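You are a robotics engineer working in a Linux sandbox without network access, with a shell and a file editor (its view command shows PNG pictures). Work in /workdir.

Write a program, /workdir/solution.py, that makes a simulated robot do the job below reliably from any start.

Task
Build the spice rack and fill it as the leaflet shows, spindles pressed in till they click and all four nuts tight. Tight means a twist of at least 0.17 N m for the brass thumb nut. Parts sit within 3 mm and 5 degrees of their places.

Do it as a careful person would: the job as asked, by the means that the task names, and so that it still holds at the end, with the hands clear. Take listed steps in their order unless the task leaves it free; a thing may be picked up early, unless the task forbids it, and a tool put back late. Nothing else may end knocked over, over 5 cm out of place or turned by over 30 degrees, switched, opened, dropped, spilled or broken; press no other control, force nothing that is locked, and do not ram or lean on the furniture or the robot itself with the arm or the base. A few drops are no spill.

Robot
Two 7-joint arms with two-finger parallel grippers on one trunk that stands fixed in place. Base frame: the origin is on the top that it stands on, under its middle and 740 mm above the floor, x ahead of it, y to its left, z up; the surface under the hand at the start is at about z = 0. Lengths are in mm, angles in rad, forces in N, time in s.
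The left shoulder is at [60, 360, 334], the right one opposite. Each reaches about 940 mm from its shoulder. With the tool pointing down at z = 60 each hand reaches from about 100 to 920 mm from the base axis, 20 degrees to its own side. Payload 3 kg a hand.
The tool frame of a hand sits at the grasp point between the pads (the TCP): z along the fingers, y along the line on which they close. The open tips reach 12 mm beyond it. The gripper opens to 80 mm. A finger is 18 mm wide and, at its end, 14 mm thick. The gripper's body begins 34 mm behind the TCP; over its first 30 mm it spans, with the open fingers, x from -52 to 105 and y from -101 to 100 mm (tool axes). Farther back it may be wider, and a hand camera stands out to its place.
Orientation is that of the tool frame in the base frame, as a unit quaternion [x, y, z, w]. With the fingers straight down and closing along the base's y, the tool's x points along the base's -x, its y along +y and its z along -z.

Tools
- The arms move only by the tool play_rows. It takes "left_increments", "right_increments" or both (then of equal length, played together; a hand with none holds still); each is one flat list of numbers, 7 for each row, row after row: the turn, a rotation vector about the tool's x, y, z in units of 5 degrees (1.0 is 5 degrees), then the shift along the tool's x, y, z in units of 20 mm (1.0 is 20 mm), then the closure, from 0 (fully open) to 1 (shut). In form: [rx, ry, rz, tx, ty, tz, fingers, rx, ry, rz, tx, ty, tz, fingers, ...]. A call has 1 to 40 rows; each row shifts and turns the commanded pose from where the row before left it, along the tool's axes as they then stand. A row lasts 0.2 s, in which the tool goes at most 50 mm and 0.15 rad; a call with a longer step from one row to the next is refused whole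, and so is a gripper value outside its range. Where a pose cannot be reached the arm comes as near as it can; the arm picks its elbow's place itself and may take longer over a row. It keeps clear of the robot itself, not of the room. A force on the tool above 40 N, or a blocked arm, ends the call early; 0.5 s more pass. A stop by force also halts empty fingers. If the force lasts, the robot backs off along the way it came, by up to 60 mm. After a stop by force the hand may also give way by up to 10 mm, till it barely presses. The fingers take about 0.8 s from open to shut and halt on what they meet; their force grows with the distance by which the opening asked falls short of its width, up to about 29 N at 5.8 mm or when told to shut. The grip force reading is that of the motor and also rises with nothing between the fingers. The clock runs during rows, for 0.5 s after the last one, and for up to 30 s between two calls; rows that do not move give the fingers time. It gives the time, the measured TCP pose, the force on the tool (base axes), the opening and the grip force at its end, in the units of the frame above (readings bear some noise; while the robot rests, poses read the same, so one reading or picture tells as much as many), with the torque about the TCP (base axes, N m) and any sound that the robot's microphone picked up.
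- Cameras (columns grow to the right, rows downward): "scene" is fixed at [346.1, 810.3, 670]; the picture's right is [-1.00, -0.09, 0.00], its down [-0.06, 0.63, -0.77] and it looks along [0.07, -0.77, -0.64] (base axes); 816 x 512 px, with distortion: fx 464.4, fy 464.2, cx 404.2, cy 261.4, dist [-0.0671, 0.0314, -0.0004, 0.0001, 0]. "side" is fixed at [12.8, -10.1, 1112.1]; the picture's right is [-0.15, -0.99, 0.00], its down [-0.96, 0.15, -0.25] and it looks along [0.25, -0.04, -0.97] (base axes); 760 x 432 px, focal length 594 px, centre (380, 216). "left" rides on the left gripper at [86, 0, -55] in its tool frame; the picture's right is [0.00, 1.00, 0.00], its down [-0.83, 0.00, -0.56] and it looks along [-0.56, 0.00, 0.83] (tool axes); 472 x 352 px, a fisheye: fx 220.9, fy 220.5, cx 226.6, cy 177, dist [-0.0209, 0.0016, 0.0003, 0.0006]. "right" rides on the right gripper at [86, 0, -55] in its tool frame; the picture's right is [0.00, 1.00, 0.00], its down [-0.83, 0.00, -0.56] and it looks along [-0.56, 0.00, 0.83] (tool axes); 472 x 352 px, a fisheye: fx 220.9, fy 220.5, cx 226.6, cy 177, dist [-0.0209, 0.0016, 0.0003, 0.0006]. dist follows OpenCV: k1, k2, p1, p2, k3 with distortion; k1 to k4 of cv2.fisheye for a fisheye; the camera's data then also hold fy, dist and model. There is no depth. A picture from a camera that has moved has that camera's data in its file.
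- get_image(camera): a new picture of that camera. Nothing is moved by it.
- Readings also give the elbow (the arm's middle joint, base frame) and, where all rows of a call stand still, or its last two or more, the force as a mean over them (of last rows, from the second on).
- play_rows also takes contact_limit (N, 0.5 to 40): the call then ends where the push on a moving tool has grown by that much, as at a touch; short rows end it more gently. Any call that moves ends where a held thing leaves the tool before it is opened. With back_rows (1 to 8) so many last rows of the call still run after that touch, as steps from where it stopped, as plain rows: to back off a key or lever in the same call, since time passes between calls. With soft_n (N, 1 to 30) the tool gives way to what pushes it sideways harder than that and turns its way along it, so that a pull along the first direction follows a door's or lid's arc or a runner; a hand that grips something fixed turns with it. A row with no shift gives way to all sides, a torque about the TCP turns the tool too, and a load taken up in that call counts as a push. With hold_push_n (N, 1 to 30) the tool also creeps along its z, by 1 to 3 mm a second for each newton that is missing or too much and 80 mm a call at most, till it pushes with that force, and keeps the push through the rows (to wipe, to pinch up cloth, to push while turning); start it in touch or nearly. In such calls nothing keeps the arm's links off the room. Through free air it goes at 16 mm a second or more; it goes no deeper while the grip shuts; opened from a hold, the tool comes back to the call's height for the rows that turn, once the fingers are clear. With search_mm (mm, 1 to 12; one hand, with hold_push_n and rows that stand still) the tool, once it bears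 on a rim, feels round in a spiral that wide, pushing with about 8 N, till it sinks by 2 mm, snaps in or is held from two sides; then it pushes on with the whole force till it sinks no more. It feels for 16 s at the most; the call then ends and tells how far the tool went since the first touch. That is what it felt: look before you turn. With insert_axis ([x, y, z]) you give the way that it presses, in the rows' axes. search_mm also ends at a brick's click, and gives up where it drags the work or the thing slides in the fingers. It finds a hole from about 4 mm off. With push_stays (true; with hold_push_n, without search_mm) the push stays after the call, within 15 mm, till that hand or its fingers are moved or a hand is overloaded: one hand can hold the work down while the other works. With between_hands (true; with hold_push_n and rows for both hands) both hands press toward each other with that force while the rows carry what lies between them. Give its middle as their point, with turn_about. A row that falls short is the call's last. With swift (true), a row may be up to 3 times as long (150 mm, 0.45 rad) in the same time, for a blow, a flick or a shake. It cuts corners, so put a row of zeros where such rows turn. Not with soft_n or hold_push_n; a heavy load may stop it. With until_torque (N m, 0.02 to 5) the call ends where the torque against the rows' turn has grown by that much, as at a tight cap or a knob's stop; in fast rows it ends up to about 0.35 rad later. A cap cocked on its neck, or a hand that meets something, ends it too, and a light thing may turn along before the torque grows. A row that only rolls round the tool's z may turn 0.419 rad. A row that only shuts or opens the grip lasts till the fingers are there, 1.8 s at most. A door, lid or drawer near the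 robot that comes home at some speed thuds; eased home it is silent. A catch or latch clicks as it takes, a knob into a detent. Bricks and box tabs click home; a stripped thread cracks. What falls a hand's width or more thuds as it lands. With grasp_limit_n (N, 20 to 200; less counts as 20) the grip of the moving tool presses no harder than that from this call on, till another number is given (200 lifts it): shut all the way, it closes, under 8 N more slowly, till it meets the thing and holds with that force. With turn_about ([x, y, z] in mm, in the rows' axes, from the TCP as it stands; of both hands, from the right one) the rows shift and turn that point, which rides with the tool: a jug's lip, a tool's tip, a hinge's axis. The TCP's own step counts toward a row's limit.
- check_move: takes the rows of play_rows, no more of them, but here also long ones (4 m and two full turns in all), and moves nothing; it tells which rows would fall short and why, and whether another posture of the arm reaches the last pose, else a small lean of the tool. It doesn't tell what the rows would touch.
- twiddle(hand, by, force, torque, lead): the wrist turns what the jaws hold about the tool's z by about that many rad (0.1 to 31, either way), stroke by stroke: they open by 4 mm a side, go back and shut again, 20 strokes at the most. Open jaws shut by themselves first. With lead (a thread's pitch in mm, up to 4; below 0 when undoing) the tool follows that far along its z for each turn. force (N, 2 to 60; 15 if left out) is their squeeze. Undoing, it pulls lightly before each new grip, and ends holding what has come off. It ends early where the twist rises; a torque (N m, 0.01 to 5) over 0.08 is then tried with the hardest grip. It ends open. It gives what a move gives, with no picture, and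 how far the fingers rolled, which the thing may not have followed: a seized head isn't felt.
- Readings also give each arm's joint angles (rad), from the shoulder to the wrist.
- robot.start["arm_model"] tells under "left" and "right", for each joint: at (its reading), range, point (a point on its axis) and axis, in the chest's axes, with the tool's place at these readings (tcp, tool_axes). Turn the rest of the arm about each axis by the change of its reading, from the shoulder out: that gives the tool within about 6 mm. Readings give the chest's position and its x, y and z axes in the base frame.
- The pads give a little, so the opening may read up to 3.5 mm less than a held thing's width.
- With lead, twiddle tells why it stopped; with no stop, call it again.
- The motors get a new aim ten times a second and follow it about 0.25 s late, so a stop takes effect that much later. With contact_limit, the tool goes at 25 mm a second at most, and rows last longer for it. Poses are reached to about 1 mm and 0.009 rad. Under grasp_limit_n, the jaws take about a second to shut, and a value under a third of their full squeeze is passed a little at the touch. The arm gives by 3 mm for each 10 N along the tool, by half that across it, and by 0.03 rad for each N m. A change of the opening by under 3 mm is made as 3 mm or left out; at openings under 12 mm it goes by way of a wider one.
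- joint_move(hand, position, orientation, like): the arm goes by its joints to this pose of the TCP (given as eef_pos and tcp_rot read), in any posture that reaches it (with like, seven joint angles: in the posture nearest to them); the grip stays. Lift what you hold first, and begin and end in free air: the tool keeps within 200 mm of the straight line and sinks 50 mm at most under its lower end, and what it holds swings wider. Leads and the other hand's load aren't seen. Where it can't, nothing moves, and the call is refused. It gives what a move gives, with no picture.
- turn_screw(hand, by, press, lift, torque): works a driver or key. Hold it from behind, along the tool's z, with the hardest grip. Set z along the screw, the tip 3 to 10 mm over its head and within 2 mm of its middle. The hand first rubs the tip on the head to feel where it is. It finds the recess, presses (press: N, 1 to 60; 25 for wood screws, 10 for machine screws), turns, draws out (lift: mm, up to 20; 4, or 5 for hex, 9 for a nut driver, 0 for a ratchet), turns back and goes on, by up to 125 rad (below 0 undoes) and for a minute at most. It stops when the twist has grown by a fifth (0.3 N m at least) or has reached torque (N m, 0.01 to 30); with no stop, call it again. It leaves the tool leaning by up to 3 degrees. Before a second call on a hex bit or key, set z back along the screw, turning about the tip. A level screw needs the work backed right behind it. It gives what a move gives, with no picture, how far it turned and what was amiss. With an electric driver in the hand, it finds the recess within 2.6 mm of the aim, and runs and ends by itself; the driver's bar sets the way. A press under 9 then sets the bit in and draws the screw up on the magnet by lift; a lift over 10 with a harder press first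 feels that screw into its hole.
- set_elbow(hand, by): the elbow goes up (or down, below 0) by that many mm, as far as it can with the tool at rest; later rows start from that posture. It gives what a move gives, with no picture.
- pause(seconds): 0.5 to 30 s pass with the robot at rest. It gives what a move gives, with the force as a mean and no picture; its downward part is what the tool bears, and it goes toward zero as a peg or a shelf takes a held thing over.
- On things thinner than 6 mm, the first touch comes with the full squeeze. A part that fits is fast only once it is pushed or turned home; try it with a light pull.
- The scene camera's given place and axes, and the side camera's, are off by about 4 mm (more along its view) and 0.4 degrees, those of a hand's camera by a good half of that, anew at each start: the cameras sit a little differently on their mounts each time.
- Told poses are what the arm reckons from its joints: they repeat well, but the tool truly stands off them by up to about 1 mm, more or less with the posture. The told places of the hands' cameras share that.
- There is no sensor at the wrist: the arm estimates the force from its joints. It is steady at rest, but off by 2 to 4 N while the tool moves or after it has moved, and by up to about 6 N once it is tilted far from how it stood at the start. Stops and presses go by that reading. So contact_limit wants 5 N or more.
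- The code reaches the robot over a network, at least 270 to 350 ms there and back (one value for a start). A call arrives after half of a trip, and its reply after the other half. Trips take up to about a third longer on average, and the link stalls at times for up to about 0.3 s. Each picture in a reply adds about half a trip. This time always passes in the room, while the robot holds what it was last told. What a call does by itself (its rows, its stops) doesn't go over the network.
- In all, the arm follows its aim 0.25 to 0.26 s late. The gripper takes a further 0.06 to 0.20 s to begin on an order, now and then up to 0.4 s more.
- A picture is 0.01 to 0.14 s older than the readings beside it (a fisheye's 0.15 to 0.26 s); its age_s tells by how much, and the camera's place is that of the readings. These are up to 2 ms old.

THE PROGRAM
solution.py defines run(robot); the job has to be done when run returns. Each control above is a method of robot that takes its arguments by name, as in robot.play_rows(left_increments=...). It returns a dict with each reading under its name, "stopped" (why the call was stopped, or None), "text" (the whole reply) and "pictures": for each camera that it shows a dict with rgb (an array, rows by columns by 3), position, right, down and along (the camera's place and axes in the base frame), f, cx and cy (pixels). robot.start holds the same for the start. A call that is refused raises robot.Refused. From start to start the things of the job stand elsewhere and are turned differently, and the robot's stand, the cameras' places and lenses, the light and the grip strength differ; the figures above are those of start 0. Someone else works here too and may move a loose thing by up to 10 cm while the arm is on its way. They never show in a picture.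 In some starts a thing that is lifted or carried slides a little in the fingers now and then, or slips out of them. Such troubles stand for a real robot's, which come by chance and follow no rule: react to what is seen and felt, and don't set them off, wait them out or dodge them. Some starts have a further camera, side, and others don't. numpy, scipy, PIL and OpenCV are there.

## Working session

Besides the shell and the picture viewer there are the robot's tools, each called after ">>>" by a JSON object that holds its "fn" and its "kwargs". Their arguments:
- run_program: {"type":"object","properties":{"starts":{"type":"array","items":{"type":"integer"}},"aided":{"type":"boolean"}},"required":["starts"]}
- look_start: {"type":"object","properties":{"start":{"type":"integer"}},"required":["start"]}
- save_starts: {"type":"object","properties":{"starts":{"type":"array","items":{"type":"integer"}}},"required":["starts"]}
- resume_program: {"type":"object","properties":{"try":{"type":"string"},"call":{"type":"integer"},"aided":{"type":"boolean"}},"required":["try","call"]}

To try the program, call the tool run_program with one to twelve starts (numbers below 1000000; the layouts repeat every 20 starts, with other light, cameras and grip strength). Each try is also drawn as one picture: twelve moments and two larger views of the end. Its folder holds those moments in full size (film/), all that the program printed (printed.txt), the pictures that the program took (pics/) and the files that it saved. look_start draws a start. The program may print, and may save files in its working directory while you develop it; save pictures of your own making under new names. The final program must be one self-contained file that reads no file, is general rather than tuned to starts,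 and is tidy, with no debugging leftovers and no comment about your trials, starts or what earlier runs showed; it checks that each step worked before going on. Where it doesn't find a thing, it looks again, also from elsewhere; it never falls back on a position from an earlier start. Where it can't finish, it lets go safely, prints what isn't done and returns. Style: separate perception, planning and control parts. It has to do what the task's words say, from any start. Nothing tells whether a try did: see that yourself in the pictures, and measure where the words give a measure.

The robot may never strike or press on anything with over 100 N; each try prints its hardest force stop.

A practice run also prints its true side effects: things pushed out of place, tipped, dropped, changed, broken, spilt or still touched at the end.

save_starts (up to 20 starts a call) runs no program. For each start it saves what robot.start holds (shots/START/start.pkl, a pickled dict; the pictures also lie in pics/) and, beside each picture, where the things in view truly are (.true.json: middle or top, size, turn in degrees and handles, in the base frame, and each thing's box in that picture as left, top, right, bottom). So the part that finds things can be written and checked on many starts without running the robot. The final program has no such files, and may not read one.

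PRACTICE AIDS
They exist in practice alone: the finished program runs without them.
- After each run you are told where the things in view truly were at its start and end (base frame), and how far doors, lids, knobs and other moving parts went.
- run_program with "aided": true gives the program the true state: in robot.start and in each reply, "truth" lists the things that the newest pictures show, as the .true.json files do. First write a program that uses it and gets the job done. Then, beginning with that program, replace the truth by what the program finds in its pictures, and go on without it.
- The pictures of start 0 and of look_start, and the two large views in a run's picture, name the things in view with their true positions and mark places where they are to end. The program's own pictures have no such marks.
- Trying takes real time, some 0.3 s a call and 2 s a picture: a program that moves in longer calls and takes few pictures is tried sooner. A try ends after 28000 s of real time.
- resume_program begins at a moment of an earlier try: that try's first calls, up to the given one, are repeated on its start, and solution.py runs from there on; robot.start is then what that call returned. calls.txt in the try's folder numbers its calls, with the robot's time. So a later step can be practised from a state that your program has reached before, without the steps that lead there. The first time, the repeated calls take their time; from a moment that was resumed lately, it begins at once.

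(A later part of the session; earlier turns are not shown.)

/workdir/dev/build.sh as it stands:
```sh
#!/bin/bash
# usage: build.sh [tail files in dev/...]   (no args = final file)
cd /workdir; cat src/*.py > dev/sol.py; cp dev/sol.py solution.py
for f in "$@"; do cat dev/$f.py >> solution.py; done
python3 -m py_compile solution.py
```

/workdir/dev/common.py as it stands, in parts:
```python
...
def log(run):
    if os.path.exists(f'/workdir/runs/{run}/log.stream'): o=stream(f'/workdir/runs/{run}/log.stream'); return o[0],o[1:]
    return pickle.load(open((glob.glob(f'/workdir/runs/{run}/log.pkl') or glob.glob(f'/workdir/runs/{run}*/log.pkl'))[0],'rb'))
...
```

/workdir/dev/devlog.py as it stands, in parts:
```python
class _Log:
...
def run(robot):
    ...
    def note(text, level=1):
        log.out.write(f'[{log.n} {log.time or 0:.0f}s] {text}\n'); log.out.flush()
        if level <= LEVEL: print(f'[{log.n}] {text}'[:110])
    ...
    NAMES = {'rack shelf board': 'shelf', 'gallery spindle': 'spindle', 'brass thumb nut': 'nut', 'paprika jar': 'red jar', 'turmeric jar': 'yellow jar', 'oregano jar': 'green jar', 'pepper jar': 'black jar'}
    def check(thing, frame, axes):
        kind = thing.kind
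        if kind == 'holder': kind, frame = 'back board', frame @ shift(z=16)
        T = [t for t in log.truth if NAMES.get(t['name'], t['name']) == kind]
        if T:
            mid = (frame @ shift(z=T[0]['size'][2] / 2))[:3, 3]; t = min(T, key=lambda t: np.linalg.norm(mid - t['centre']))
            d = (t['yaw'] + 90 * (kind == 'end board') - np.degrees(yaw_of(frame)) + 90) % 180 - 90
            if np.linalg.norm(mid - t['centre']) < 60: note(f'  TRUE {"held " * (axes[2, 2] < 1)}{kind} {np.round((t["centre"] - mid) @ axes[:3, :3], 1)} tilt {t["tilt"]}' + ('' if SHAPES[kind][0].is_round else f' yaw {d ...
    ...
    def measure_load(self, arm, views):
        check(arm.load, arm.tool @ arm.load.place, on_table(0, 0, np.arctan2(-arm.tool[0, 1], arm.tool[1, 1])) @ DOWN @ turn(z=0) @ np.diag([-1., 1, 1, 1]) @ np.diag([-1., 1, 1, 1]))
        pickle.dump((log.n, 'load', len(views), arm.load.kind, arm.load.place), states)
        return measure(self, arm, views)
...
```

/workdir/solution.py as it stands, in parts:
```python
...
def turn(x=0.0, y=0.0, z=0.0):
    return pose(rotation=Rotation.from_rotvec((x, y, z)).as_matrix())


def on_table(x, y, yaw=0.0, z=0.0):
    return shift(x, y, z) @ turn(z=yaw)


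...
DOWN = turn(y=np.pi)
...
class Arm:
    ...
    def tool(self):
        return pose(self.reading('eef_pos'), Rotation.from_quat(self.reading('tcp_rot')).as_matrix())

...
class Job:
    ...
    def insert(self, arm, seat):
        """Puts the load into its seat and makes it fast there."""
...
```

>>> {"fn": "run_program", "kwargs": {"starts": [20,21,22,23,24,26,27,28,29,30,31,32], "aided": true}}

```text
start 20: the program ran to its end; ended at 69 s after 36 calls; force stops 0; side effects: none; picture: runs/021_start20/film.png
truly, at the start (base frame, mm): rack shelf board middle [252.0, -32.0, 45.0], turned -9.0 degrees; end board middle [244.0, 220.0, 25.0], turned 98.0 degrees; end board middle [356.0, -181.0, 25.0], turned -16.0 degrees; bored rail middle [462.0, 412.0, 5.0], turned -168.0 degrees; grooved rail middle [365.0, 300.0, 5.0], turned 14.0 degrees; back board middle [288.0, -383.0, 46.0], turned 14.0 degrees; paprika jar middle [472.0, -438.0, 46.0], turned -28.0 degrees; turmeric jar middle [189.0, 154.0, 46.0], turned 121.0 degrees; oregano jar middle [385.0, -507.0, 46.0], turned 46.0 degrees; pepper jar middle [412.0, -283.0, 46.0], turned -167.0 degrees; gallery spindle middle [228.0, -348.0, 40.0], turned -76.0 degrees; gallery spindle middle [277.0, -336.0, 40.0], turned -76.0 degrees; gallery spindle middle [326.0, -325.0, 40.0], turned -76.0 degrees; brass thumb nut middle [365.0, 78.0, 9.0], turned 70.0 degrees; brass thumb nut middle [433.0, 57.0, 9.0], turned -80.0 degrees; brass thumb nut middle [195.0, 93.0, 9.0], turned 92.0 degrees
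truly, at the end (base frame, mm): rack shelf board middle [252.0, -32.0, 45.0], turned -9.0 degrees; end board middle [244.0, 220.0, 25.0], turned 98.0 degrees; end board middle [356.0, -181.0, 25.0], turned -16.0 degrees; bored rail middle [462.0, 412.0, 5.0], turned -168.0 degrees; grooved rail middle [365.0, 300.0, 5.0], turned 14.0 degrees; back board middle [288.0, -383.0, 46.0], turned 14.0 degrees; paprika jar middle [472.0, -438.0, 46.0], turned -28.0 degrees; turmeric jar middle [189.0, 154.0, 46.0], turned 121.0 degrees; oregano jar middle [385.0, -507.0, 46.0], turned 46.0 degrees; pepper jar middle [412.0, -283.0, 46.0], turned -167.0 degrees; gallery spindle middle [228.0, -348.0, 40.0], turned -76.0 degrees; gallery spindle middle [277.0, -336.0, 40.0], turned -76.0 degrees; gallery spindle middle [326.0, -325.0, 40.0], turned -76.0 degrees; brass thumb nut middle [365.0, 78.0, 9.0], turned 70.0 degrees; brass thumb nut middle [433.0, 57.0, 9.0], turned -80.0 degrees; brass thumb nut middle [195.0, 93.0, 9.0], turned 92.0 degrees
follow', views, target); r = follow(self, views, target); target and check(target, target.frame, np.eye(4)); return r
                                                                                                                         ~~~~~^^^^^^^^^^^^^^^^^^^^^^^^^^^^^^^^^
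  File "solution.py", line 1969, in check
    if np.linalg.norm(mid - t['centre']) < 60: note(f'  TRUE {"held " * (axes[2, 2] < 1)}{kind} {np.round((t["centre"] - mid) @ axes[:3, :3], 1)} tilt {t["tilt"]}' + ('' if SHAPES[kind][0].is_round else f' yaw {d:.1f}'), 3)
                                                              ~~~~~~~~^~~~~~~~~~~~~~~~~~
TypeError: can't multiply sequence by non-int of type 'numpy.bool'

calls 36 sim 68 real 57 cpu 8

start 21: the program ran to its end; ended at 64 s after 35 calls; force stops 0; side effects: none; picture: runs/021_start21/film.png
truly, at the start (base frame, mm): rack shelf board middle [236.0, -206.0, 45.0], turned -90.0 degrees; end board middle [97.0, -175.0, 25.0], turned -1.0 degrees; end board middle [365.0, -592.0, 25.0], turned -43.0 degrees; bored rail middle [179.0, 85.0, 5.0], turned 11.0 degrees; grooved rail middle [294.0, 257.0, 5.0], turned -17.0 degrees; back board middle [257.0, -465.0, 46.0], turned 18.0 degrees; paprika jar middle [257.0, -568.0, 46.0], turned 47.0 degrees; turmeric jar middle [336.0, -113.0, 46.0], turned -57.0 degrees; pepper jar middle [352.0, -251.0, 46.0], turned -14.0 degrees; gallery spindle middle [194.0, -436.0, 40.0], turned -72.0 degrees; gallery spindle middle [242.0, -420.0, 40.0], turned -72.0 degrees; gallery spindle middle [289.0, -404.0, 40.0], turned -72.0 degrees; brass thumb nut middle [135.0, -96.0, 9.0], turned -52.0 degrees; brass thumb nut middle [345.0, -48.0, 9.0], turned 26.0 degrees; brass thumb nut middle [134.0, -48.0, 9.0], turned -106.0 degrees; brass thumb nut middle [423.0, 74.0, 9.0], turned -162.0 degrees
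truly, at the end (base frame, mm): rack shelf board middle [236.0, -206.0, 45.0], turned -90.0 degrees; end board middle [97.0, -175.0, 25.0], turned -1.0 degrees; end board middle [365.0, -592.0, 25.0], turned -43.0 degrees; bored rail middle [179.0, 85.0, 5.0], turned 11.0 degrees; grooved rail middle [294.0, 257.0, 5.0], turned -17.0 degrees; back board middle [257.0, -465.0, 46.0], turned 18.0 degrees; paprika jar middle [257.0, -568.0, 46.0], turned 47.0 degrees; turmeric jar middle [336.0, -113.0, 46.0], turned -57.0 degrees; pepper jar middle [352.0, -251.0, 46.0], turned -14.0 degrees; gallery spindle middle [194.0, -436.0, 40.0], turned -72.0 degrees; gallery spindle middle [242.0, -420.0, 40.0], turned -72.0 degrees; gallery spindle middle [289.0, -404.0, 40.0], turned -72.0 degrees; brass thumb nut middle [135.0, -96.0, 9.0], turned -52.0 degrees; brass thumb nut middle [345.0, -48.0, 9.0], turned 26.0 degrees; brass thumb nut middle [134.0, -48.0, 9.0], turned -106.0 degrees; brass thumb nut middle [423.0, 74.0, 9.0], turned -162.0 degrees
follow', views, target); r = follow(self, views, target); target and check(target, target.frame, np.eye(4)); return r
                                                                                                                         ~~~~~^^^^^^^^^^^^^^^^^^^^^^^^^^^^^^^^^
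  File "solution.py", line 1969, in check
    if np.linalg.norm(mid - t['centre']) < 60: note(f'  TRUE {"held " * (axes[2, 2] < 1)}{kind} {np.round((t["centre"] - mid) @ axes[:3, :3], 1)} tilt {t["tilt"]}' + ('' if SHAPES[kind][0].is_round else f' yaw {d:.1f}'), 3)
                                                              ~~~~~~~~^~~~~~~~~~~~~~~~~~
TypeError: can't multiply sequence by non-int of type 'numpy.bool'

calls 35 sim 64 real 50 cpu 9

start 22: the program ran to its end; ended at 69 s after 40 calls; force stops 0; side effects: none; picture: runs/021_start22/film.png
truly, at the start (base frame, mm): rack shelf board middle [186.0, 98.0, 45.0], turned -180.0 degrees; end board middle [214.0, -2.0, 25.0], turned 59.0 degrees; end board middle [173.0, -273.0, 25.0], turned 63.0 degrees; bored rail middle [409.0, 372.0, 5.0], turned 5.0 degrees; grooved rail middle [262.0, 425.0, 5.0], turned -2.0 degrees; back board middle [434.0, -198.0, 46.0], turned -3.0 degrees; paprika jar middle [321.0, -406.0, 46.0], turned 77.0 degrees; turmeric jar middle [409.0, 93.0, 46.0], turned 24.0 degrees; oregano jar middle [104.0, -123.0, 46.0], turned -143.0 degrees; pepper jar middle [379.0, -11.0, 46.0], turned 8.0 degrees; gallery spindle middle [386.0, -148.0, 40.0], turned -93.0 degrees; gallery spindle middle [436.0, -150.0, 40.0], turned -93.0 degrees; gallery spindle middle [486.0, -153.0, 40.0], turned -93.0 degrees; brass thumb nut middle [193.0, 365.0, 9.0], turned 172.0 degrees; brass thumb nut middle [347.0, 492.0, 9.0], turned 9.0 degrees; brass thumb nut middle [386.0, 315.0, 9.0], turned -89.0 degrees
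truly, at the end (base frame, mm): rack shelf board middle [186.0, 98.0, 45.0], turned -180.0 degrees; end board middle [214.0, -2.0, 25.0], turned 59.0 degrees; end board middle [173.0, -273.0, 25.0], turned 63.0 degrees; bored rail middle [409.0, 372.0, 5.0], turned 5.0 degrees; grooved rail middle [262.0, 425.0, 5.0], turned -2.0 degrees; back board middle [434.0, -198.0, 46.0], turned -3.0 degrees; paprika jar middle [321.0, -406.0, 46.0], turned 77.0 degrees; turmeric jar middle [409.0, 93.0, 46.0], turned 24.0 degrees; oregano jar middle [104.0, -123.0, 46.0], turned -143.0 degrees; pepper jar middle [379.0, -11.0, 46.0], turned 8.0 degrees; gallery spindle middle [386.0, -148.0, 40.0], turned -93.0 degrees; gallery spindle middle [436.0, -150.0, 40.0], turned -93.0 degrees; gallery spindle middle [486.0, -153.0, 40.0], turned -93.0 degrees; brass thumb nut middle [193.0, 365.0, 9.0], turned 172.0 degrees; brass thumb nut middle [347.0, 492.0, 9.0], turned 9.0 degrees; brass thumb nut middle [386.0, 315.0, 9.0], turned -89.0 degrees
follow', views, target); r = follow(self, views, target); target and check(target, target.frame, np.eye(4)); return r
                                                                                                                         ~~~~~^^^^^^^^^^^^^^^^^^^^^^^^^^^^^^^^^
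  File "solution.py", line 1969, in check
    if np.linalg.norm(mid - t['centre']) < 60: note(f'  TRUE {"held " * (axes[2, 2] < 1)}{kind} {np.round((t["centre"] - mid) @ axes[:3, :3], 1)} tilt {t["tilt"]}' + ('' if SHAPES[kind][0].is_round else f' yaw {d:.1f}'), 3)
                                                              ~~~~~~~~^~~~~~~~~~~~~~~~~~
TypeError: can't multiply sequence by non-int of type 'numpy.bool'

calls 40 sim 69 real 50 cpu 8

start 23: the program ran to its end; ended at 66 s after 34 calls; force stops 0; side effects: none; picture: runs/021_start23/film.png
truly, at the start (base frame, mm): rack shelf board middle [365.0, -299.0, 45.0], turned 172.0 degrees; end board middle [428.0, -149.0, 25.0], turned 153.0 degrees; end board middle [216.0, -172.0, 25.0], turned 70.0 degrees; bored rail middle [282.0, 204.0, 5.0], turned 1.0 degrees; grooved rail middle [335.0, 351.0, 5.0], turned 36.0 degrees; back board middle [257.0, -522.0, 46.0], turned -12.0 degrees; paprika jar middle [234.0, -676.0, 46.0], turned -51.0 degrees; turmeric jar middle [415.0, 47.0, 46.0], turned -130.0 degrees; oregano jar middle [511.0, -554.0, 46.0], turned 21.0 degrees; pepper jar middle [60.0, -222.0, 46.0], turned -139.0 degrees; gallery spindle middle [218.0, -465.0, 40.0], turned -102.0 degrees; gallery spindle middle [267.0, -475.0, 40.0], turned -102.0 degrees; gallery spindle middle [316.0, -485.0, 40.0], turned -102.0 degrees; brass thumb nut middle [445.0, -51.0, 9.0], turned 140.0 degrees; brass thumb nut middle [332.0, -39.0, 9.0], turned 120.0 degrees; brass thumb nut middle [179.0, 35.0, 9.0], turned -169.0 degrees
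truly, at the end (base frame, mm): rack shelf board middle [365.0, -299.0, 45.0], turned 172.0 degrees; end board middle [428.0, -149.0, 25.0], turned 153.0 degrees; end board middle [216.0, -172.0, 25.0], turned 70.0 degrees; bored rail middle [282.0, 204.0, 5.0], turned 1.0 degrees; grooved rail middle [335.0, 351.0, 5.0], turned 36.0 degrees; back board middle [257.0, -522.0, 46.0], turned -12.0 degrees; paprika jar middle [234.0, -676.0, 46.0], turned -51.0 degrees; turmeric jar middle [415.0, 47.0, 46.0], turned -130.0 degrees; oregano jar middle [511.0, -554.0, 46.0], turned 21.0 degrees; pepper jar middle [60.0, -222.0, 46.0], turned -139.0 degrees; gallery spindle middle [218.0, -465.0, 40.0], turned -102.0 degrees; gallery spindle middle [267.0, -475.0, 40.0], turned -102.0 degrees; gallery spindle middle [316.0, -485.0, 40.0], turned -102.0 degrees; brass thumb nut middle [445.0, -51.0, 9.0], turned 140.0 degrees; brass thumb nut middle [332.0, -39.0, 9.0], turned 120.0 degrees; brass thumb nut middle [179.0, 35.0, 9.0], turned -169.0 degrees
follow', views, target); r = follow(self, views, target); target and check(target, target.frame, np.eye(4)); return r
                                                                                                                         ~~~~~^^^^^^^^^^^^^^^^^^^^^^^^^^^^^^^^^
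  File "solution.py", line 1969, in check
    if np.linalg.norm(mid - t['centre']) < 60: note(f'  TRUE {"held " * (axes[2, 2] < 1)}{kind} {np.round((t["centre"] - mid) @ axes[:3, :3], 1)} tilt {t["tilt"]}' + ('' if SHAPES[kind][0].is_round else f' yaw {d:.1f}'), 3)
                                                              ~~~~~~~~^~~~~~~~~~~~~~~~~~
TypeError: can't multiply sequence by non-int of type 'numpy.bool'

calls 34 sim 65 real 55 cpu 9

start 24: the program ran to its end; ended at 62 s after 36 calls; force stops 0; side effects: none; picture: runs/021_start24/film.png
truly, at the start (base frame, mm): rack shelf board middle [304.0, -96.0, 45.0], turned -97.0 degrees; end board middle [509.0, 217.0, 25.0], turned 92.0 degrees; end board middle [485.0, 57.0, 25.0], turned 1.0 degrees; bored rail middle [386.0, 352.0, 5.0], turned 86.0 degrees; grooved rail middle [190.0, 126.0, 5.0], turned -83.0 degrees; back board middle [337.0, -347.0, 46.0], turned -14.0 degrees; paprika jar middle [404.0, -457.0, 46.0], turned 158.0 degrees; turmeric jar middle [474.0, 335.0, 46.0], turned 47.0 degrees; oregano jar middle [120.0, -505.0, 46.0], turned -172.0 degrees; pepper jar middle [143.0, -231.0, 46.0], turned -143.0 degrees; gallery spindle middle [300.0, -289.0, 40.0], turned -104.0 degrees; gallery spindle middle [349.0, -301.0, 40.0], turned -104.0 degrees; gallery spindle middle [397.0, -312.0, 40.0], turned -104.0 degrees; brass thumb nut middle [435.0, 139.0, 9.0], turned 143.0 degrees; brass thumb nut middle [330.0, 133.0, 9.0], turned 73.0 degrees; brass thumb nut middle [110.0, 164.0, 9.0], turned -152.0 degrees
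truly, at the end (base frame, mm): rack shelf board middle [304.0, -96.0, 45.0], turned -97.0 degrees; end board middle [509.0, 217.0, 25.0], turned 92.0 degrees; end board middle [485.0, 57.0, 25.0], turned 1.0 degrees; bored rail middle [386.0, 352.0, 5.0], turned 86.0 degrees; grooved rail middle [190.0, 126.0, 5.0], turned -83.0 degrees; back board middle [337.0, -347.0, 46.0], turned -14.0 degrees; paprika jar middle [404.0, -457.0, 46.0], turned 158.0 degrees; turmeric jar middle [474.0, 335.0, 46.0], turned 47.0 degrees; oregano jar middle [120.0, -505.0, 46.0], turned -172.0 degrees; pepper jar middle [143.0, -231.0, 46.0], turned -143.0 degrees; gallery spindle middle [300.0, -289.0, 40.0], turned -104.0 degrees; gallery spindle middle [349.0, -301.0, 40.0], turned -104.0 degrees; gallery spindle middle [397.0, -312.0, 40.0], turned -104.0 degrees; brass thumb nut middle [435.0, 139.0, 9.0], turned 143.0 degrees; brass thumb nut middle [330.0, 133.0, 9.0], turned 73.0 degrees; brass thumb nut middle [110.0, 164.0, 9.0], turned -152.0 degrees
follow', views, target); r = follow(self, views, target); target and check(target, target.frame, np.eye(4)); return r
                                                                                                                         ~~~~~^^^^^^^^^^^^^^^^^^^^^^^^^^^^^^^^^
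  File "solution.py", line 1969, in check
    if np.linalg.norm(mid - t['centre']) < 60: note(f'  TRUE {"held " * (axes[2, 2] < 1)}{kind} {np.round((t["centre"] - mid) @ axes[:3, :3], 1)} tilt {t["tilt"]}' + ('' if SHAPES[kind][0].is_round else f' yaw {d:.1f}'), 3)
                                                              ~~~~~~~~^~~~~~~~~~~~~~~~~~
TypeError: can't multiply sequence by non-int of type 'numpy.bool'

calls 36 sim 61 real 47 cpu 8

start 26: the program ran to its end; ended at 72 s after 39 calls; force stops 0; side effects: none; picture: runs/021_start26/film.png
truly, at the start (base frame, mm): rack shelf board middle [351.0, 147.0, 45.0], turned 98.0 degrees; end board middle [202.0, 270.0, 25.0], turned 106.0 degrees; end board middle [112.0, 61.0, 25.0], turned -44.0 degrees; bored rail middle [305.0, 568.0, 5.0], turned 4.0 degrees; grooved rail middle [95.0, 490.0, 5.0], turned 178.0 degrees; back board middle [406.0, -136.0, 46.0], turned 22.0 degrees; paprika jar middle [156.0, -236.0, 46.0], turned -146.0 degrees; turmeric jar middle [440.0, 425.0, 46.0], turned 176.0 degrees; oregano jar middle [478.0, -257.0, 46.0], turned -76.0 degrees; pepper jar middle [70.0, -135.0, 46.0], turned -69.0 degrees; gallery spindle middle [342.0, -109.0, 40.0], turned -68.0 degrees; gallery spindle middle [389.0, -91.0, 40.0], turned -68.0 degrees; gallery spindle middle [435.0, -73.0, 40.0], turned -68.0 degrees; brass thumb nut middle [160.0, 416.0, 9.0], turned 154.0 degrees; brass thumb nut middle [136.0, 546.0, 9.0], turned -29.0 degrees; brass thumb nut middle [452.0, 236.0, 9.0], turned -140.0 degrees
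truly, at the end (base frame, mm): rack shelf board middle [351.0, 147.0, 45.0], turned 98.0 degrees; end board middle [202.0, 270.0, 25.0], turned 106.0 degrees; end board middle [112.0, 61.0, 25.0], turned -44.0 degrees; bored rail middle [305.0, 568.0, 5.0], turned 4.0 degrees; grooved rail middle [95.0, 490.0, 5.0], turned 178.0 degrees; back board middle [406.0, -136.0, 46.0], turned 22.0 degrees; paprika jar middle [156.0, -236.0, 46.0], turned -146.0 degrees; turmeric jar middle [440.0, 425.0, 46.0], turned 176.0 degrees; oregano jar middle [478.0, -257.0, 46.0], turned -76.0 degrees; pepper jar middle [70.0, -135.0, 46.0], turned -69.0 degrees; gallery spindle middle [342.0, -109.0, 40.0], turned -68.0 degrees; gallery spindle middle [389.0, -91.0, 40.0], turned -68.0 degrees; gallery spindle middle [435.0, -73.0, 40.0], turned -68.0 degrees; brass thumb nut middle [160.0, 416.0, 9.0], turned 154.0 degrees; brass thumb nut middle [136.0, 546.0, 9.0], turned -29.0 degrees; brass thumb nut middle [452.0, 236.0, 9.0], turned -140.0 degrees
follow', views, target); r = follow(self, views, target); target and check(target, target.frame, np.eye(4)); return r
                                                                                                                         ~~~~~^^^^^^^^^^^^^^^^^^^^^^^^^^^^^^^^^
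  File "solution.py", line 1969, in check
    if np.linalg.norm(mid - t['centre']) < 60: note(f'  TRUE {"held " * (axes[2, 2] < 1)}{kind} {np.round((t["centre"] - mid) @ axes[:3, :3], 1)} tilt {t["tilt"]}' + ('' if SHAPES[kind][0].is_round else f' yaw {d:.1f}'), 3)
                                                              ~~~~~~~~^~~~~~~~~~~~~~~~~~
TypeError: can't multiply sequence by non-int of type 'numpy.bool'

calls 39 sim 71 real 49 cpu 8

start 27: the program ran to its end; ended at 70 s after 41 calls; force stops 0; side effects: none; picture: runs/021_start27/film.png
truly, at the start (base frame, mm): rack shelf board middle [269.0, 144.0, 45.0], turned -92.0 degrees; end board middle [380.0, 255.0, 25.0], turned -144.0 degrees; end board middle [98.0, 85.0, 25.0], turned -44.0 degrees; bored rail middle [526.0, 432.0, 5.0], turned 16.0 degrees; grooved rail middle [334.0, 575.0, 5.0], turned 170.0 degrees; back board middle [414.0, -118.0, 46.0], turned 30.0 degrees; paprika jar middle [318.0, -274.0, 46.0], turned 84.0 degrees; turmeric jar middle [521.0, 327.0, 46.0], turned 127.0 degrees; oregano jar middle [509.0, -246.0, 46.0], turned 140.0 degrees; pepper jar middle [215.0, -160.0, 46.0], turned 116.0 degrees; gallery spindle middle [347.0, -101.0, 40.0], turned -60.0 degrees; gallery spindle middle [390.0, -76.0, 40.0], turned -60.0 degrees; gallery spindle middle [434.0, -51.0, 40.0], turned -60.0 degrees; brass thumb nut middle [172.0, 240.0, 9.0], turned -52.0 degrees; brass thumb nut middle [321.0, 427.0, 9.0], turned 14.0 degrees; brass thumb nut middle [381.0, 107.0, 9.0], turned 127.0 degrees
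truly, at the end (base frame, mm): rack shelf board middle [269.0, 144.0, 45.0], turned -92.0 degrees; end board middle [380.0, 255.0, 25.0], turned -144.0 degrees; end board middle [98.0, 85.0, 25.0], turned -44.0 degrees; bored rail middle [526.0, 432.0, 5.0], turned 16.0 degrees; grooved rail middle [334.0, 575.0, 5.0], turned 170.0 degrees; back board middle [414.0, -118.0, 46.0], turned 30.0 degrees; paprika jar middle [318.0, -274.0, 46.0], turned 84.0 degrees; turmeric jar middle [521.0, 327.0, 46.0], turned 127.0 degrees; oregano jar middle [509.0, -246.0, 46.0], turned 140.0 degrees; pepper jar middle [215.0, -160.0, 46.0], turned 116.0 degrees; gallery spindle middle [347.0, -101.0, 40.0], turned -60.0 degrees; gallery spindle middle [390.0, -76.0, 40.0], turned -60.0 degrees; gallery spindle middle [434.0, -51.0, 40.0], turned -60.0 degrees; brass thumb nut middle [172.0, 240.0, 9.0], turned -52.0 degrees; brass thumb nut middle [321.0, 427.0, 9.0], turned 14.0 degrees; brass thumb nut middle [381.0, 107.0, 9.0], turned 127.0 degrees
follow', views, target); r = follow(self, views, target); target and check(target, target.frame, np.eye(4)); return r
                                                                                                                         ~~~~~^^^^^^^^^^^^^^^^^^^^^^^^^^^^^^^^^
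  File "solution.py", line 1969, in check
    if np.linalg.norm(mid - t['centre']) < 60: note(f'  TRUE {"held " * (axes[2, 2] < 1)}{kind} {np.round((t["centre"] - mid) @ axes[:3, :3], 1)} tilt {t["tilt"]}' + ('' if SHAPES[kind][0].is_round else f' yaw {d:.1f}'), 3)
                                                              ~~~~~~~~^~~~~~~~~~~~~~~~~~
TypeError: can't multiply sequence by non-int of type 'numpy.bool'

calls 41 sim 70 real 59 cpu 8

start 28: the program ran to its end; ended at 63 s after 35 calls; force stops 0; side effects: none; picture: runs/021_start28/film.png
truly, at the start (base frame, mm): rack shelf board middle [307.0, -143.0, 45.0], turned -97.0 degrees; end board middle [177.0, -103.0, 25.0], turned 133.0 degrees; end board middle [247.0, -399.0, 25.0], turned 165.0 degrees; bored rail middle [268.0, 168.0, 5.0], turned 2.0 degrees; grooved rail middle [310.0, 317.0, 5.0], turned 172.0 degrees; back board middle [428.0, -478.0, 46.0], turned 12.0 degrees; paprika jar middle [102.0, -617.0, 46.0], turned 56.0 degrees; turmeric jar middle [437.0, -91.0, 46.0], turned 157.0 degrees; oregano jar middle [185.0, -528.0, 46.0], turned 84.0 degrees; pepper jar middle [348.0, -350.0, 46.0], turned 70.0 degrees; gallery spindle middle [369.0, -441.0, 40.0], turned -78.0 degrees; gallery spindle middle [418.0, -431.0, 40.0], turned -78.0 degrees; gallery spindle middle [467.0, -420.0, 40.0], turned -78.0 degrees; brass thumb nut middle [315.0, 58.0, 9.0], turned 28.0 degrees; brass thumb nut middle [359.0, 104.0, 9.0], turned 11.0 degrees; brass thumb nut middle [259.0, 89.0, 9.0], turned 72.0 degrees
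truly, at the end (base frame, mm): rack shelf board middle [307.0, -143.0, 45.0], turned -97.0 degrees; end board middle [177.0, -103.0, 25.0], turned 133.0 degrees; end board middle [247.0, -399.0, 25.0], turned 165.0 degrees; bored rail middle [268.0, 168.0, 5.0], turned 2.0 degrees; grooved rail middle [310.0, 317.0, 5.0], turned 172.0 degrees; back board middle [428.0, -478.0, 46.0], turned 12.0 degrees; paprika jar middle [102.0, -617.0, 46.0], turned 56.0 degrees; turmeric jar middle [437.0, -91.0, 46.0], turned 157.0 degrees; oregano jar middle [185.0, -528.0, 46.0], turned 84.0 degrees; pepper jar middle [348.0, -350.0, 46.0], turned 70.0 degrees; gallery spindle middle [369.0, -441.0, 40.0], turned -78.0 degrees; gallery spindle middle [418.0, -431.0, 40.0], turned -78.0 degrees; gallery spindle middle [467.0, -420.0, 40.0], turned -78.0 degrees; brass thumb nut middle [315.0, 58.0, 9.0], turned 28.0 degrees; brass thumb nut middle [359.0, 104.0, 9.0], turned 11.0 degrees; brass thumb nut middle [259.0, 89.0, 9.0], turned 72.0 degrees
follow', views, target); r = follow(self, views, target); target and check(target, target.frame, np.eye(4)); return r
                                                                                                                         ~~~~~^^^^^^^^^^^^^^^^^^^^^^^^^^^^^^^^^
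  File "solution.py", line 1969, in check
    if np.linalg.norm(mid - t['centre']) < 60: note(f'  TRUE {"held " * (axes[2, 2] < 1)}{kind} {np.round((t["centre"] - mid) @ axes[:3, :3], 1)} tilt {t["tilt"]}' + ('' if SHAPES[kind][0].is_round else f' yaw {d:.1f}'), 3)
                                                              ~~~~~~~~^~~~~~~~~~~~~~~~~~
TypeError: can't multiply sequence by non-int of type 'numpy.bool'

calls 35 sim 63 real 59 cpu 7

start 29: the program ran to its end; ended at 63 s after 34 calls; force stops 0; side effects: none; picture: runs/021_start29/film.png
truly, at the start (base frame, mm): rack shelf board middle [279.0, -217.0, 45.0], turned -84.0 degrees; end board middle [420.0, -272.0, 25.0], turned -71.0 degrees; end board middle [407.0, -405.0, 25.0], turned 160.0 degrees; bored rail middle [291.0, 142.0, 5.0], turned -12.0 degrees; grooved rail middle [410.0, 270.0, 5.0], turned 174.0 degrees; back board middle [297.0, -568.0, 46.0], turned -10.0 degrees; paprika jar middle [122.0, -681.0, 46.0], turned -152.0 degrees; turmeric jar middle [221.0, -16.0, 46.0], turned -37.0 degrees; oregano jar middle [91.0, -507.0, 46.0], turned 34.0 degrees; pepper jar middle [289.0, -430.0, 46.0], turned 149.0 degrees; gallery spindle middle [256.0, -512.0, 40.0], turned -100.0 degrees; gallery spindle middle [306.0, -521.0, 40.0], turned -100.0 degrees; gallery spindle middle [355.0, -530.0, 40.0], turned -100.0 degrees; brass thumb nut middle [145.0, -123.0, 9.0], turned 28.0 degrees; brass thumb nut middle [509.0, -7.0, 9.0], turned 35.0 degrees; brass thumb nut middle [55.0, 98.0, 9.0], turned -72.0 degrees
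truly, at the end (base frame, mm): rack shelf board middle [279.0, -217.0, 45.0], turned -84.0 degrees; end board middle [420.0, -272.0, 25.0], turned -71.0 degrees; end board middle [407.0, -405.0, 25.0], turned 160.0 degrees; bored rail middle [291.0, 142.0, 5.0], turned -12.0 degrees; grooved rail middle [410.0, 270.0, 5.0], turned 174.0 degrees; back board middle [297.0, -568.0, 46.0], turned -10.0 degrees; paprika jar middle [122.0, -681.0, 46.0], turned -152.0 degrees; turmeric jar middle [221.0, -16.0, 46.0], turned -37.0 degrees; oregano jar middle [91.0, -507.0, 46.0], turned 34.0 degrees; pepper jar middle [289.0, -430.0, 46.0], turned 149.0 degrees; gallery spindle middle [256.0, -512.0, 40.0], turned -100.0 degrees; gallery spindle middle [306.0, -521.0, 40.0], turned -100.0 degrees; gallery spindle middle [355.0, -530.0, 40.0], turned -100.0 degrees; brass thumb nut middle [145.0, -123.0, 9.0], turned 28.0 degrees; brass thumb nut middle [509.0, -7.0, 9.0], turned 35.0 degrees; brass thumb nut middle [55.0, 98.0, 9.0], turned -72.0 degrees
follow', views, target); r = follow(self, views, target); target and check(target, target.frame, np.eye(4)); return r
                                                                                                                         ~~~~~^^^^^^^^^^^^^^^^^^^^^^^^^^^^^^^^^
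  File "solution.py", line 1969, in check
    if np.linalg.norm(mid - t['centre']) < 60: note(f'  TRUE {"held " * (axes[2, 2] < 1)}{kind} {np.round((t["centre"] - mid) @ axes[:3, :3], 1)} tilt {t["tilt"]}' + ('' if SHAPES[kind][0].is_round else f' yaw {d:.1f}'), 3)
                                                              ~~~~~~~~^~~~~~~~~~~~~~~~~~
TypeError: can't multiply sequence by non-int of type 'numpy.bool'

calls 34 sim 63 real 59 cpu 9

start 30: the program ran to its end; ended at 62 s after 34 calls; force stops 0; side effects: none; picture: runs/021_start30/film.png
truly, at the start (base frame, mm): rack shelf board middle [244.0, -202.0, 45.0], turned 169.0 degrees; end board middle [339.0, -61.0, 25.0], turned -95.0 degrees; end board middle [401.0, -347.0, 25.0], turned 92.0 degrees; bored rail middle [492.0, 29.0, 5.0], turned -92.0 degrees; grooved rail middle [394.0, 120.0, 5.0], turned 81.0 degrees; back board middle [408.0, -490.0, 46.0], turned 0.0 degrees; paprika jar middle [344.0, -657.0, 46.0], turned 138.0 degrees; turmeric jar middle [361.0, 337.0, 46.0], turned -4.0 degrees; oregano jar middle [198.0, -405.0, 46.0], turned 152.0 degrees; pepper jar middle [184.0, -547.0, 46.0], turned 105.0 degrees; gallery spindle middle [358.0, -442.0, 40.0], turned -90.0 degrees; gallery spindle middle [408.0, -442.0, 40.0], turned -90.0 degrees; gallery spindle middle [458.0, -442.0, 40.0], turned -90.0 degrees; brass thumb nut middle [162.0, -7.0, 9.0], turned 60.0 degrees; brass thumb nut middle [219.0, 1.0, 9.0], turned -15.0 degrees; brass thumb nut middle [220.0, 90.0, 9.0], turned -18.0 degrees
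truly, at the end (base frame, mm): rack shelf board middle [244.0, -202.0, 45.0], turned 169.0 degrees; end board middle [339.0, -61.0, 25.0], turned -95.0 degrees; end board middle [401.0, -347.0, 25.0], turned 92.0 degrees; bored rail middle [492.0, 29.0, 5.0], turned -92.0 degrees; grooved rail middle [394.0, 120.0, 5.0], turned 81.0 degrees; back board middle [408.0, -490.0, 46.0], turned 0.0 degrees; paprika jar middle [344.0, -657.0, 46.0], turned 138.0 degrees; turmeric jar middle [361.0, 337.0, 46.0], turned -4.0 degrees; oregano jar middle [198.0, -405.0, 46.0], turned 152.0 degrees; pepper jar middle [184.0, -547.0, 46.0], turned 105.0 degrees; gallery spindle middle [358.0, -442.0, 40.0], turned -90.0 degrees; gallery spindle middle [408.0, -442.0, 40.0], turned -90.0 degrees; gallery spindle middle [458.0, -442.0, 40.0], turned -90.0 degrees; brass thumb nut middle [162.0, -7.0, 9.0], turned 60.0 degrees; brass thumb nut middle [219.0, 1.0, 9.0], turned -15.0 degrees; brass thumb nut middle [220.0, 90.0, 9.0], turned -18.0 degrees
follow', views, target); r = follow(self, views, target); target and check(target, target.frame, np.eye(4)); return r
                                                                                                                         ~~~~~^^^^^^^^^^^^^^^^^^^^^^^^^^^^^^^^^
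  File "solution.py", line 1969, in check
    if np.linalg.norm(mid - t['centre']) < 60: note(f'  TRUE {"held " * (axes[2, 2] < 1)}{kind} {np.round((t["centre"] - mid) @ axes[:3, :3], 1)} tilt {t["tilt"]}' + ('' if SHAPES[kind][0].is_round else f' yaw {d:.1f}'), 3)
                                                              ~~~~~~~~^~~~~~~~~~~~~~~~~~
TypeError: can't multiply sequence by non-int of type 'numpy.bool'

calls 34 sim 62 real 58 cpu 7

start 31: the program ran to its end; ended at 75 s after 41 calls; force stops 0; side effects: none; picture: runs/021_start31/film.png
truly, at the start (base frame, mm): rack shelf board middle [187.0, 107.0, 45.0], turned -6.0 degrees; end board middle [226.0, 303.0, 25.0], turned 103.0 degrees; end board middle [374.0, -78.0, 25.0], turned 112.0 degrees; bored rail middle [476.0, 397.0, 5.0], turned 3.0 degrees; grooved rail middle [345.0, 503.0, 5.0], turned -23.0 degrees; back board middle [358.0, -224.0, 46.0], turned -12.0 degrees; paprika jar middle [221.0, -19.0, 46.0], turned 47.0 degrees; turmeric jar middle [327.0, 298.0, 46.0], turned -154.0 degrees; oregano jar middle [193.0, -337.0, 46.0], turned -147.0 degrees; pepper jar middle [197.0, -218.0, 46.0], turned -155.0 degrees; gallery spindle middle [319.0, -167.0, 40.0], turned -102.0 degrees; gallery spindle middle [368.0, -177.0, 40.0], turned -102.0 degrees; gallery spindle middle [417.0, -187.0, 40.0], turned -102.0 degrees; brass thumb nut middle [194.0, 364.0, 9.0], turned -47.0 degrees; brass thumb nut middle [523.0, 456.0, 9.0], turned -61.0 degrees; brass thumb nut middle [281.0, 377.0, 9.0], turned 173.0 degrees
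truly, at the end (base frame, mm): rack shelf board middle [187.0, 107.0, 45.0], turned -6.0 degrees; end board middle [226.0, 303.0, 25.0], turned 103.0 degrees; end board middle [374.0, -78.0, 25.0], turned 112.0 degrees; bored rail middle [476.0, 397.0, 5.0], turned 3.0 degrees; grooved rail middle [345.0, 503.0, 5.0], turned -23.0 degrees; back board middle [358.0, -224.0, 46.0], turned -12.0 degrees; paprika jar middle [221.0, -19.0, 46.0], turned 47.0 degrees; turmeric jar middle [327.0, 298.0, 46.0], turned -154.0 degrees; oregano jar middle [193.0, -337.0, 46.0], turned -147.0 degrees; pepper jar middle [197.0, -218.0, 46.0], turned -155.0 degrees; gallery spindle middle [319.0, -167.0, 40.0], turned -102.0 degrees; gallery spindle middle [368.0, -177.0, 40.0], turned -102.0 degrees; gallery spindle middle [417.0, -187.0, 40.0], turned -102.0 degrees; brass thumb nut middle [194.0, 364.0, 9.0], turned -47.0 degrees; brass thumb nut middle [523.0, 456.0, 9.0], turned -61.0 degrees; brass thumb nut middle [281.0, 377.0, 9.0], turned 173.0 degrees
follow', views, target); r = follow(self, views, target); target and check(target, target.frame, np.eye(4)); return r
                                                                                                                         ~~~~~^^^^^^^^^^^^^^^^^^^^^^^^^^^^^^^^^
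  File "solution.py", line 1969, in check
    if np.linalg.norm(mid - t['centre']) < 60: note(f'  TRUE {"held " * (axes[2, 2] < 1)}{kind} {np.round((t["centre"] - mid) @ axes[:3, :3], 1)} tilt {t["tilt"]}' + ('' if SHAPES[kind][0].is_round else f' yaw {d:.1f}'), 3)
                                                              ~~~~~~~~^~~~~~~~~~~~~~~~~~
TypeError: can't multiply sequence by non-int of type 'numpy.bool'

calls 41 sim 75 real 64 cpu 6

start 32: the program ran to its end; ended at 67 s after 38 calls; force stops 0; side effects: none; picture: runs/021_start32/film.png
truly, at the start (base frame, mm): rack shelf board middle [288.0, 40.0, 45.0], turned -90.0 degrees; end board middle [285.0, 238.0, 25.0], turned -117.0 degrees; end board middle [420.0, -11.0, 25.0], turned -97.0 degrees; bored rail middle [340.0, 399.0, 5.0], turned -2.0 degrees; grooved rail middle [337.0, 510.0, 5.0], turned -17.0 degrees; back board middle [379.0, -265.0, 46.0], turned 33.0 degrees; paprika jar middle [211.0, -249.0, 46.0], turned -89.0 degrees; turmeric jar middle [121.0, 91.0, 46.0], turned -156.0 degrees; oregano jar middle [193.0, -418.0, 46.0], turned -134.0 degrees; pepper jar middle [433.0, 103.0, 46.0], turned -3.0 degrees; gallery spindle middle [311.0, -252.0, 40.0], turned -57.0 degrees; gallery spindle middle [353.0, -225.0, 40.0], turned -57.0 degrees; gallery spindle middle [395.0, -197.0, 40.0], turned -57.0 degrees; brass thumb nut middle [395.0, 180.0, 9.0], turned -48.0 degrees; brass thumb nut middle [78.0, 229.0, 9.0], turned -154.0 degrees; brass thumb nut middle [281.0, 344.0, 9.0], turned 15.0 degrees
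truly, at the end (base frame, mm): rack shelf board middle [288.0, 40.0, 45.0], turned -90.0 degrees; end board middle [285.0, 238.0, 25.0], turned -117.0 degrees; end board middle [420.0, -11.0, 25.0], turned -97.0 degrees; bored rail middle [340.0, 399.0, 5.0], turned -2.0 degrees; grooved rail middle [337.0, 510.0, 5.0], turned -17.0 degrees; back board middle [379.0, -265.0, 46.0], turned 33.0 degrees; paprika jar middle [211.0, -249.0, 46.0], turned -89.0 degrees; turmeric jar middle [121.0, 91.0, 46.0], turned -156.0 degrees; oregano jar middle [193.0, -418.0, 46.0], turned -134.0 degrees; pepper jar middle [433.0, 103.0, 46.0], turned -3.0 degrees; gallery spindle middle [311.0, -252.0, 40.0], turned -57.0 degrees; gallery spindle middle [353.0, -225.0, 40.0], turned -57.0 degrees; gallery spindle middle [395.0, -197.0, 40.0], turned -57.0 degrees; brass thumb nut middle [395.0, 180.0, 9.0], turned -48.0 degrees; brass thumb nut middle [78.0, 229.0, 9.0], turned -154.0 degrees; brass thumb nut middle [281.0, 344.0, 9.0], turned 15.0 degrees
follow', views, target); r = follow(self, views, target); target and check(target, target.frame, np.eye(4)); return r
                                                                                                                         ~~~~~^^^^^^^^^^^^^^^^^^^^^^^^^^^^^^^^^
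  File "solution.py", line 1969, in check
    if np.linalg.norm(mid - t['centre']) < 60: note(f'  TRUE {"held " * (axes[2, 2] < 1)}{kind} {np.round((t["centre"] - mid) @ axes[:3, :3], 1)} tilt {t["tilt"]}' + ('' if SHAPES[kind][0].is_round else f' yaw {d:.1f}'), 3)
                                                              ~~~~~~~~^~~~~~~~~~~~~~~~~~
TypeError: can't multiply sequence by non-int of type 'numpy.bool'

calls 38 sim 66 real 59 cpu 9
```

```bash
cd /workdir; python3 - <<'E'
def sub(f,a,b,n=1):
    s=open(f).read(); assert s.count(a)>=1,(f,a); open(f,'w').write(s.replace(a,b) if n==0 else s.replace(a,b,n))
f='dev/devlog.py'
sub(f,'{"held " * (axes[2, 2] < 1)}','{"held " if axes[2, 2] < 0.9 else ""}')
sub(f,"    def check(thing, frame, axes):\n","    def check(*a):\n        try: check1(*a)\n        except Exception as e: note(f'check failed {e!r}', 3)\n    def check1(thing, frame, axes):\n")
sub(f,"on_table(0, 0, np.arctan2(-arm.tool[0, 1], arm.tool[1, 1])) @ DOWN @ turn(z=0) @ np.diag([-1., 1, 1, 1]) @ np.diag([-1., 1, 1, 1]))","on_table(0, 0, np.arctan2(-arm.tool[0, 1], arm.tool[1, 1])) @ DOWN)")
E
cat > dev/smoke.py <<'E'
"ideal robot: moves exactly; pictures are replayed from a run as long as the calls match"
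import sys,os,runpy,numpy as np
sys.path.insert(0,'/workdir/dev')
from common import log
st,it=log(sys.argv[1]); os.makedirs('/tmp/smoke',exist_ok=True); os.chdir('/tmp/smoke')
class Done(BaseException): pass
class R:
    start=st; i=0
    class Refused(Exception): pass
    def __getattr__(s,name):
        def f(**k):
            n,kk,r=it[R.i]; R.i+=1
            if n!=name or R.i>int(sys.argv[2]): raise Done(f'{R.i} {n} vs {name}')
            if isinstance(r,str): raise R.Refused(r)
            return r
        return f
try: runpy.run_path('/workdir/solution.py')['run'](R())
except Done as e: print('diverged/ended at',e)
E
dev/build.sh devlog; python3 dev/smoke.py 020_start25 165; grep -v spot /tmp/smoke/notes.txt | tail -12
```

```text
[36] SETBACK the right arm was stopped on its way: out of reach
diverged/ended at 37 joint_move vs play_rows
[26 38s] leaflet 0.85 ('red', 'yellow', 'green', 'black')
[35 61s]   TRUE shelf [-1.3  2.5  0.5] tilt 0 yaw 0.1
[35 61s] calibrated right [ 0.8 -1.9 -4.7  0.4  0.2 -0.1 -0.1] 0.92
[36 65s] SETBACK the right arm was stopped on its way: out of reach
```

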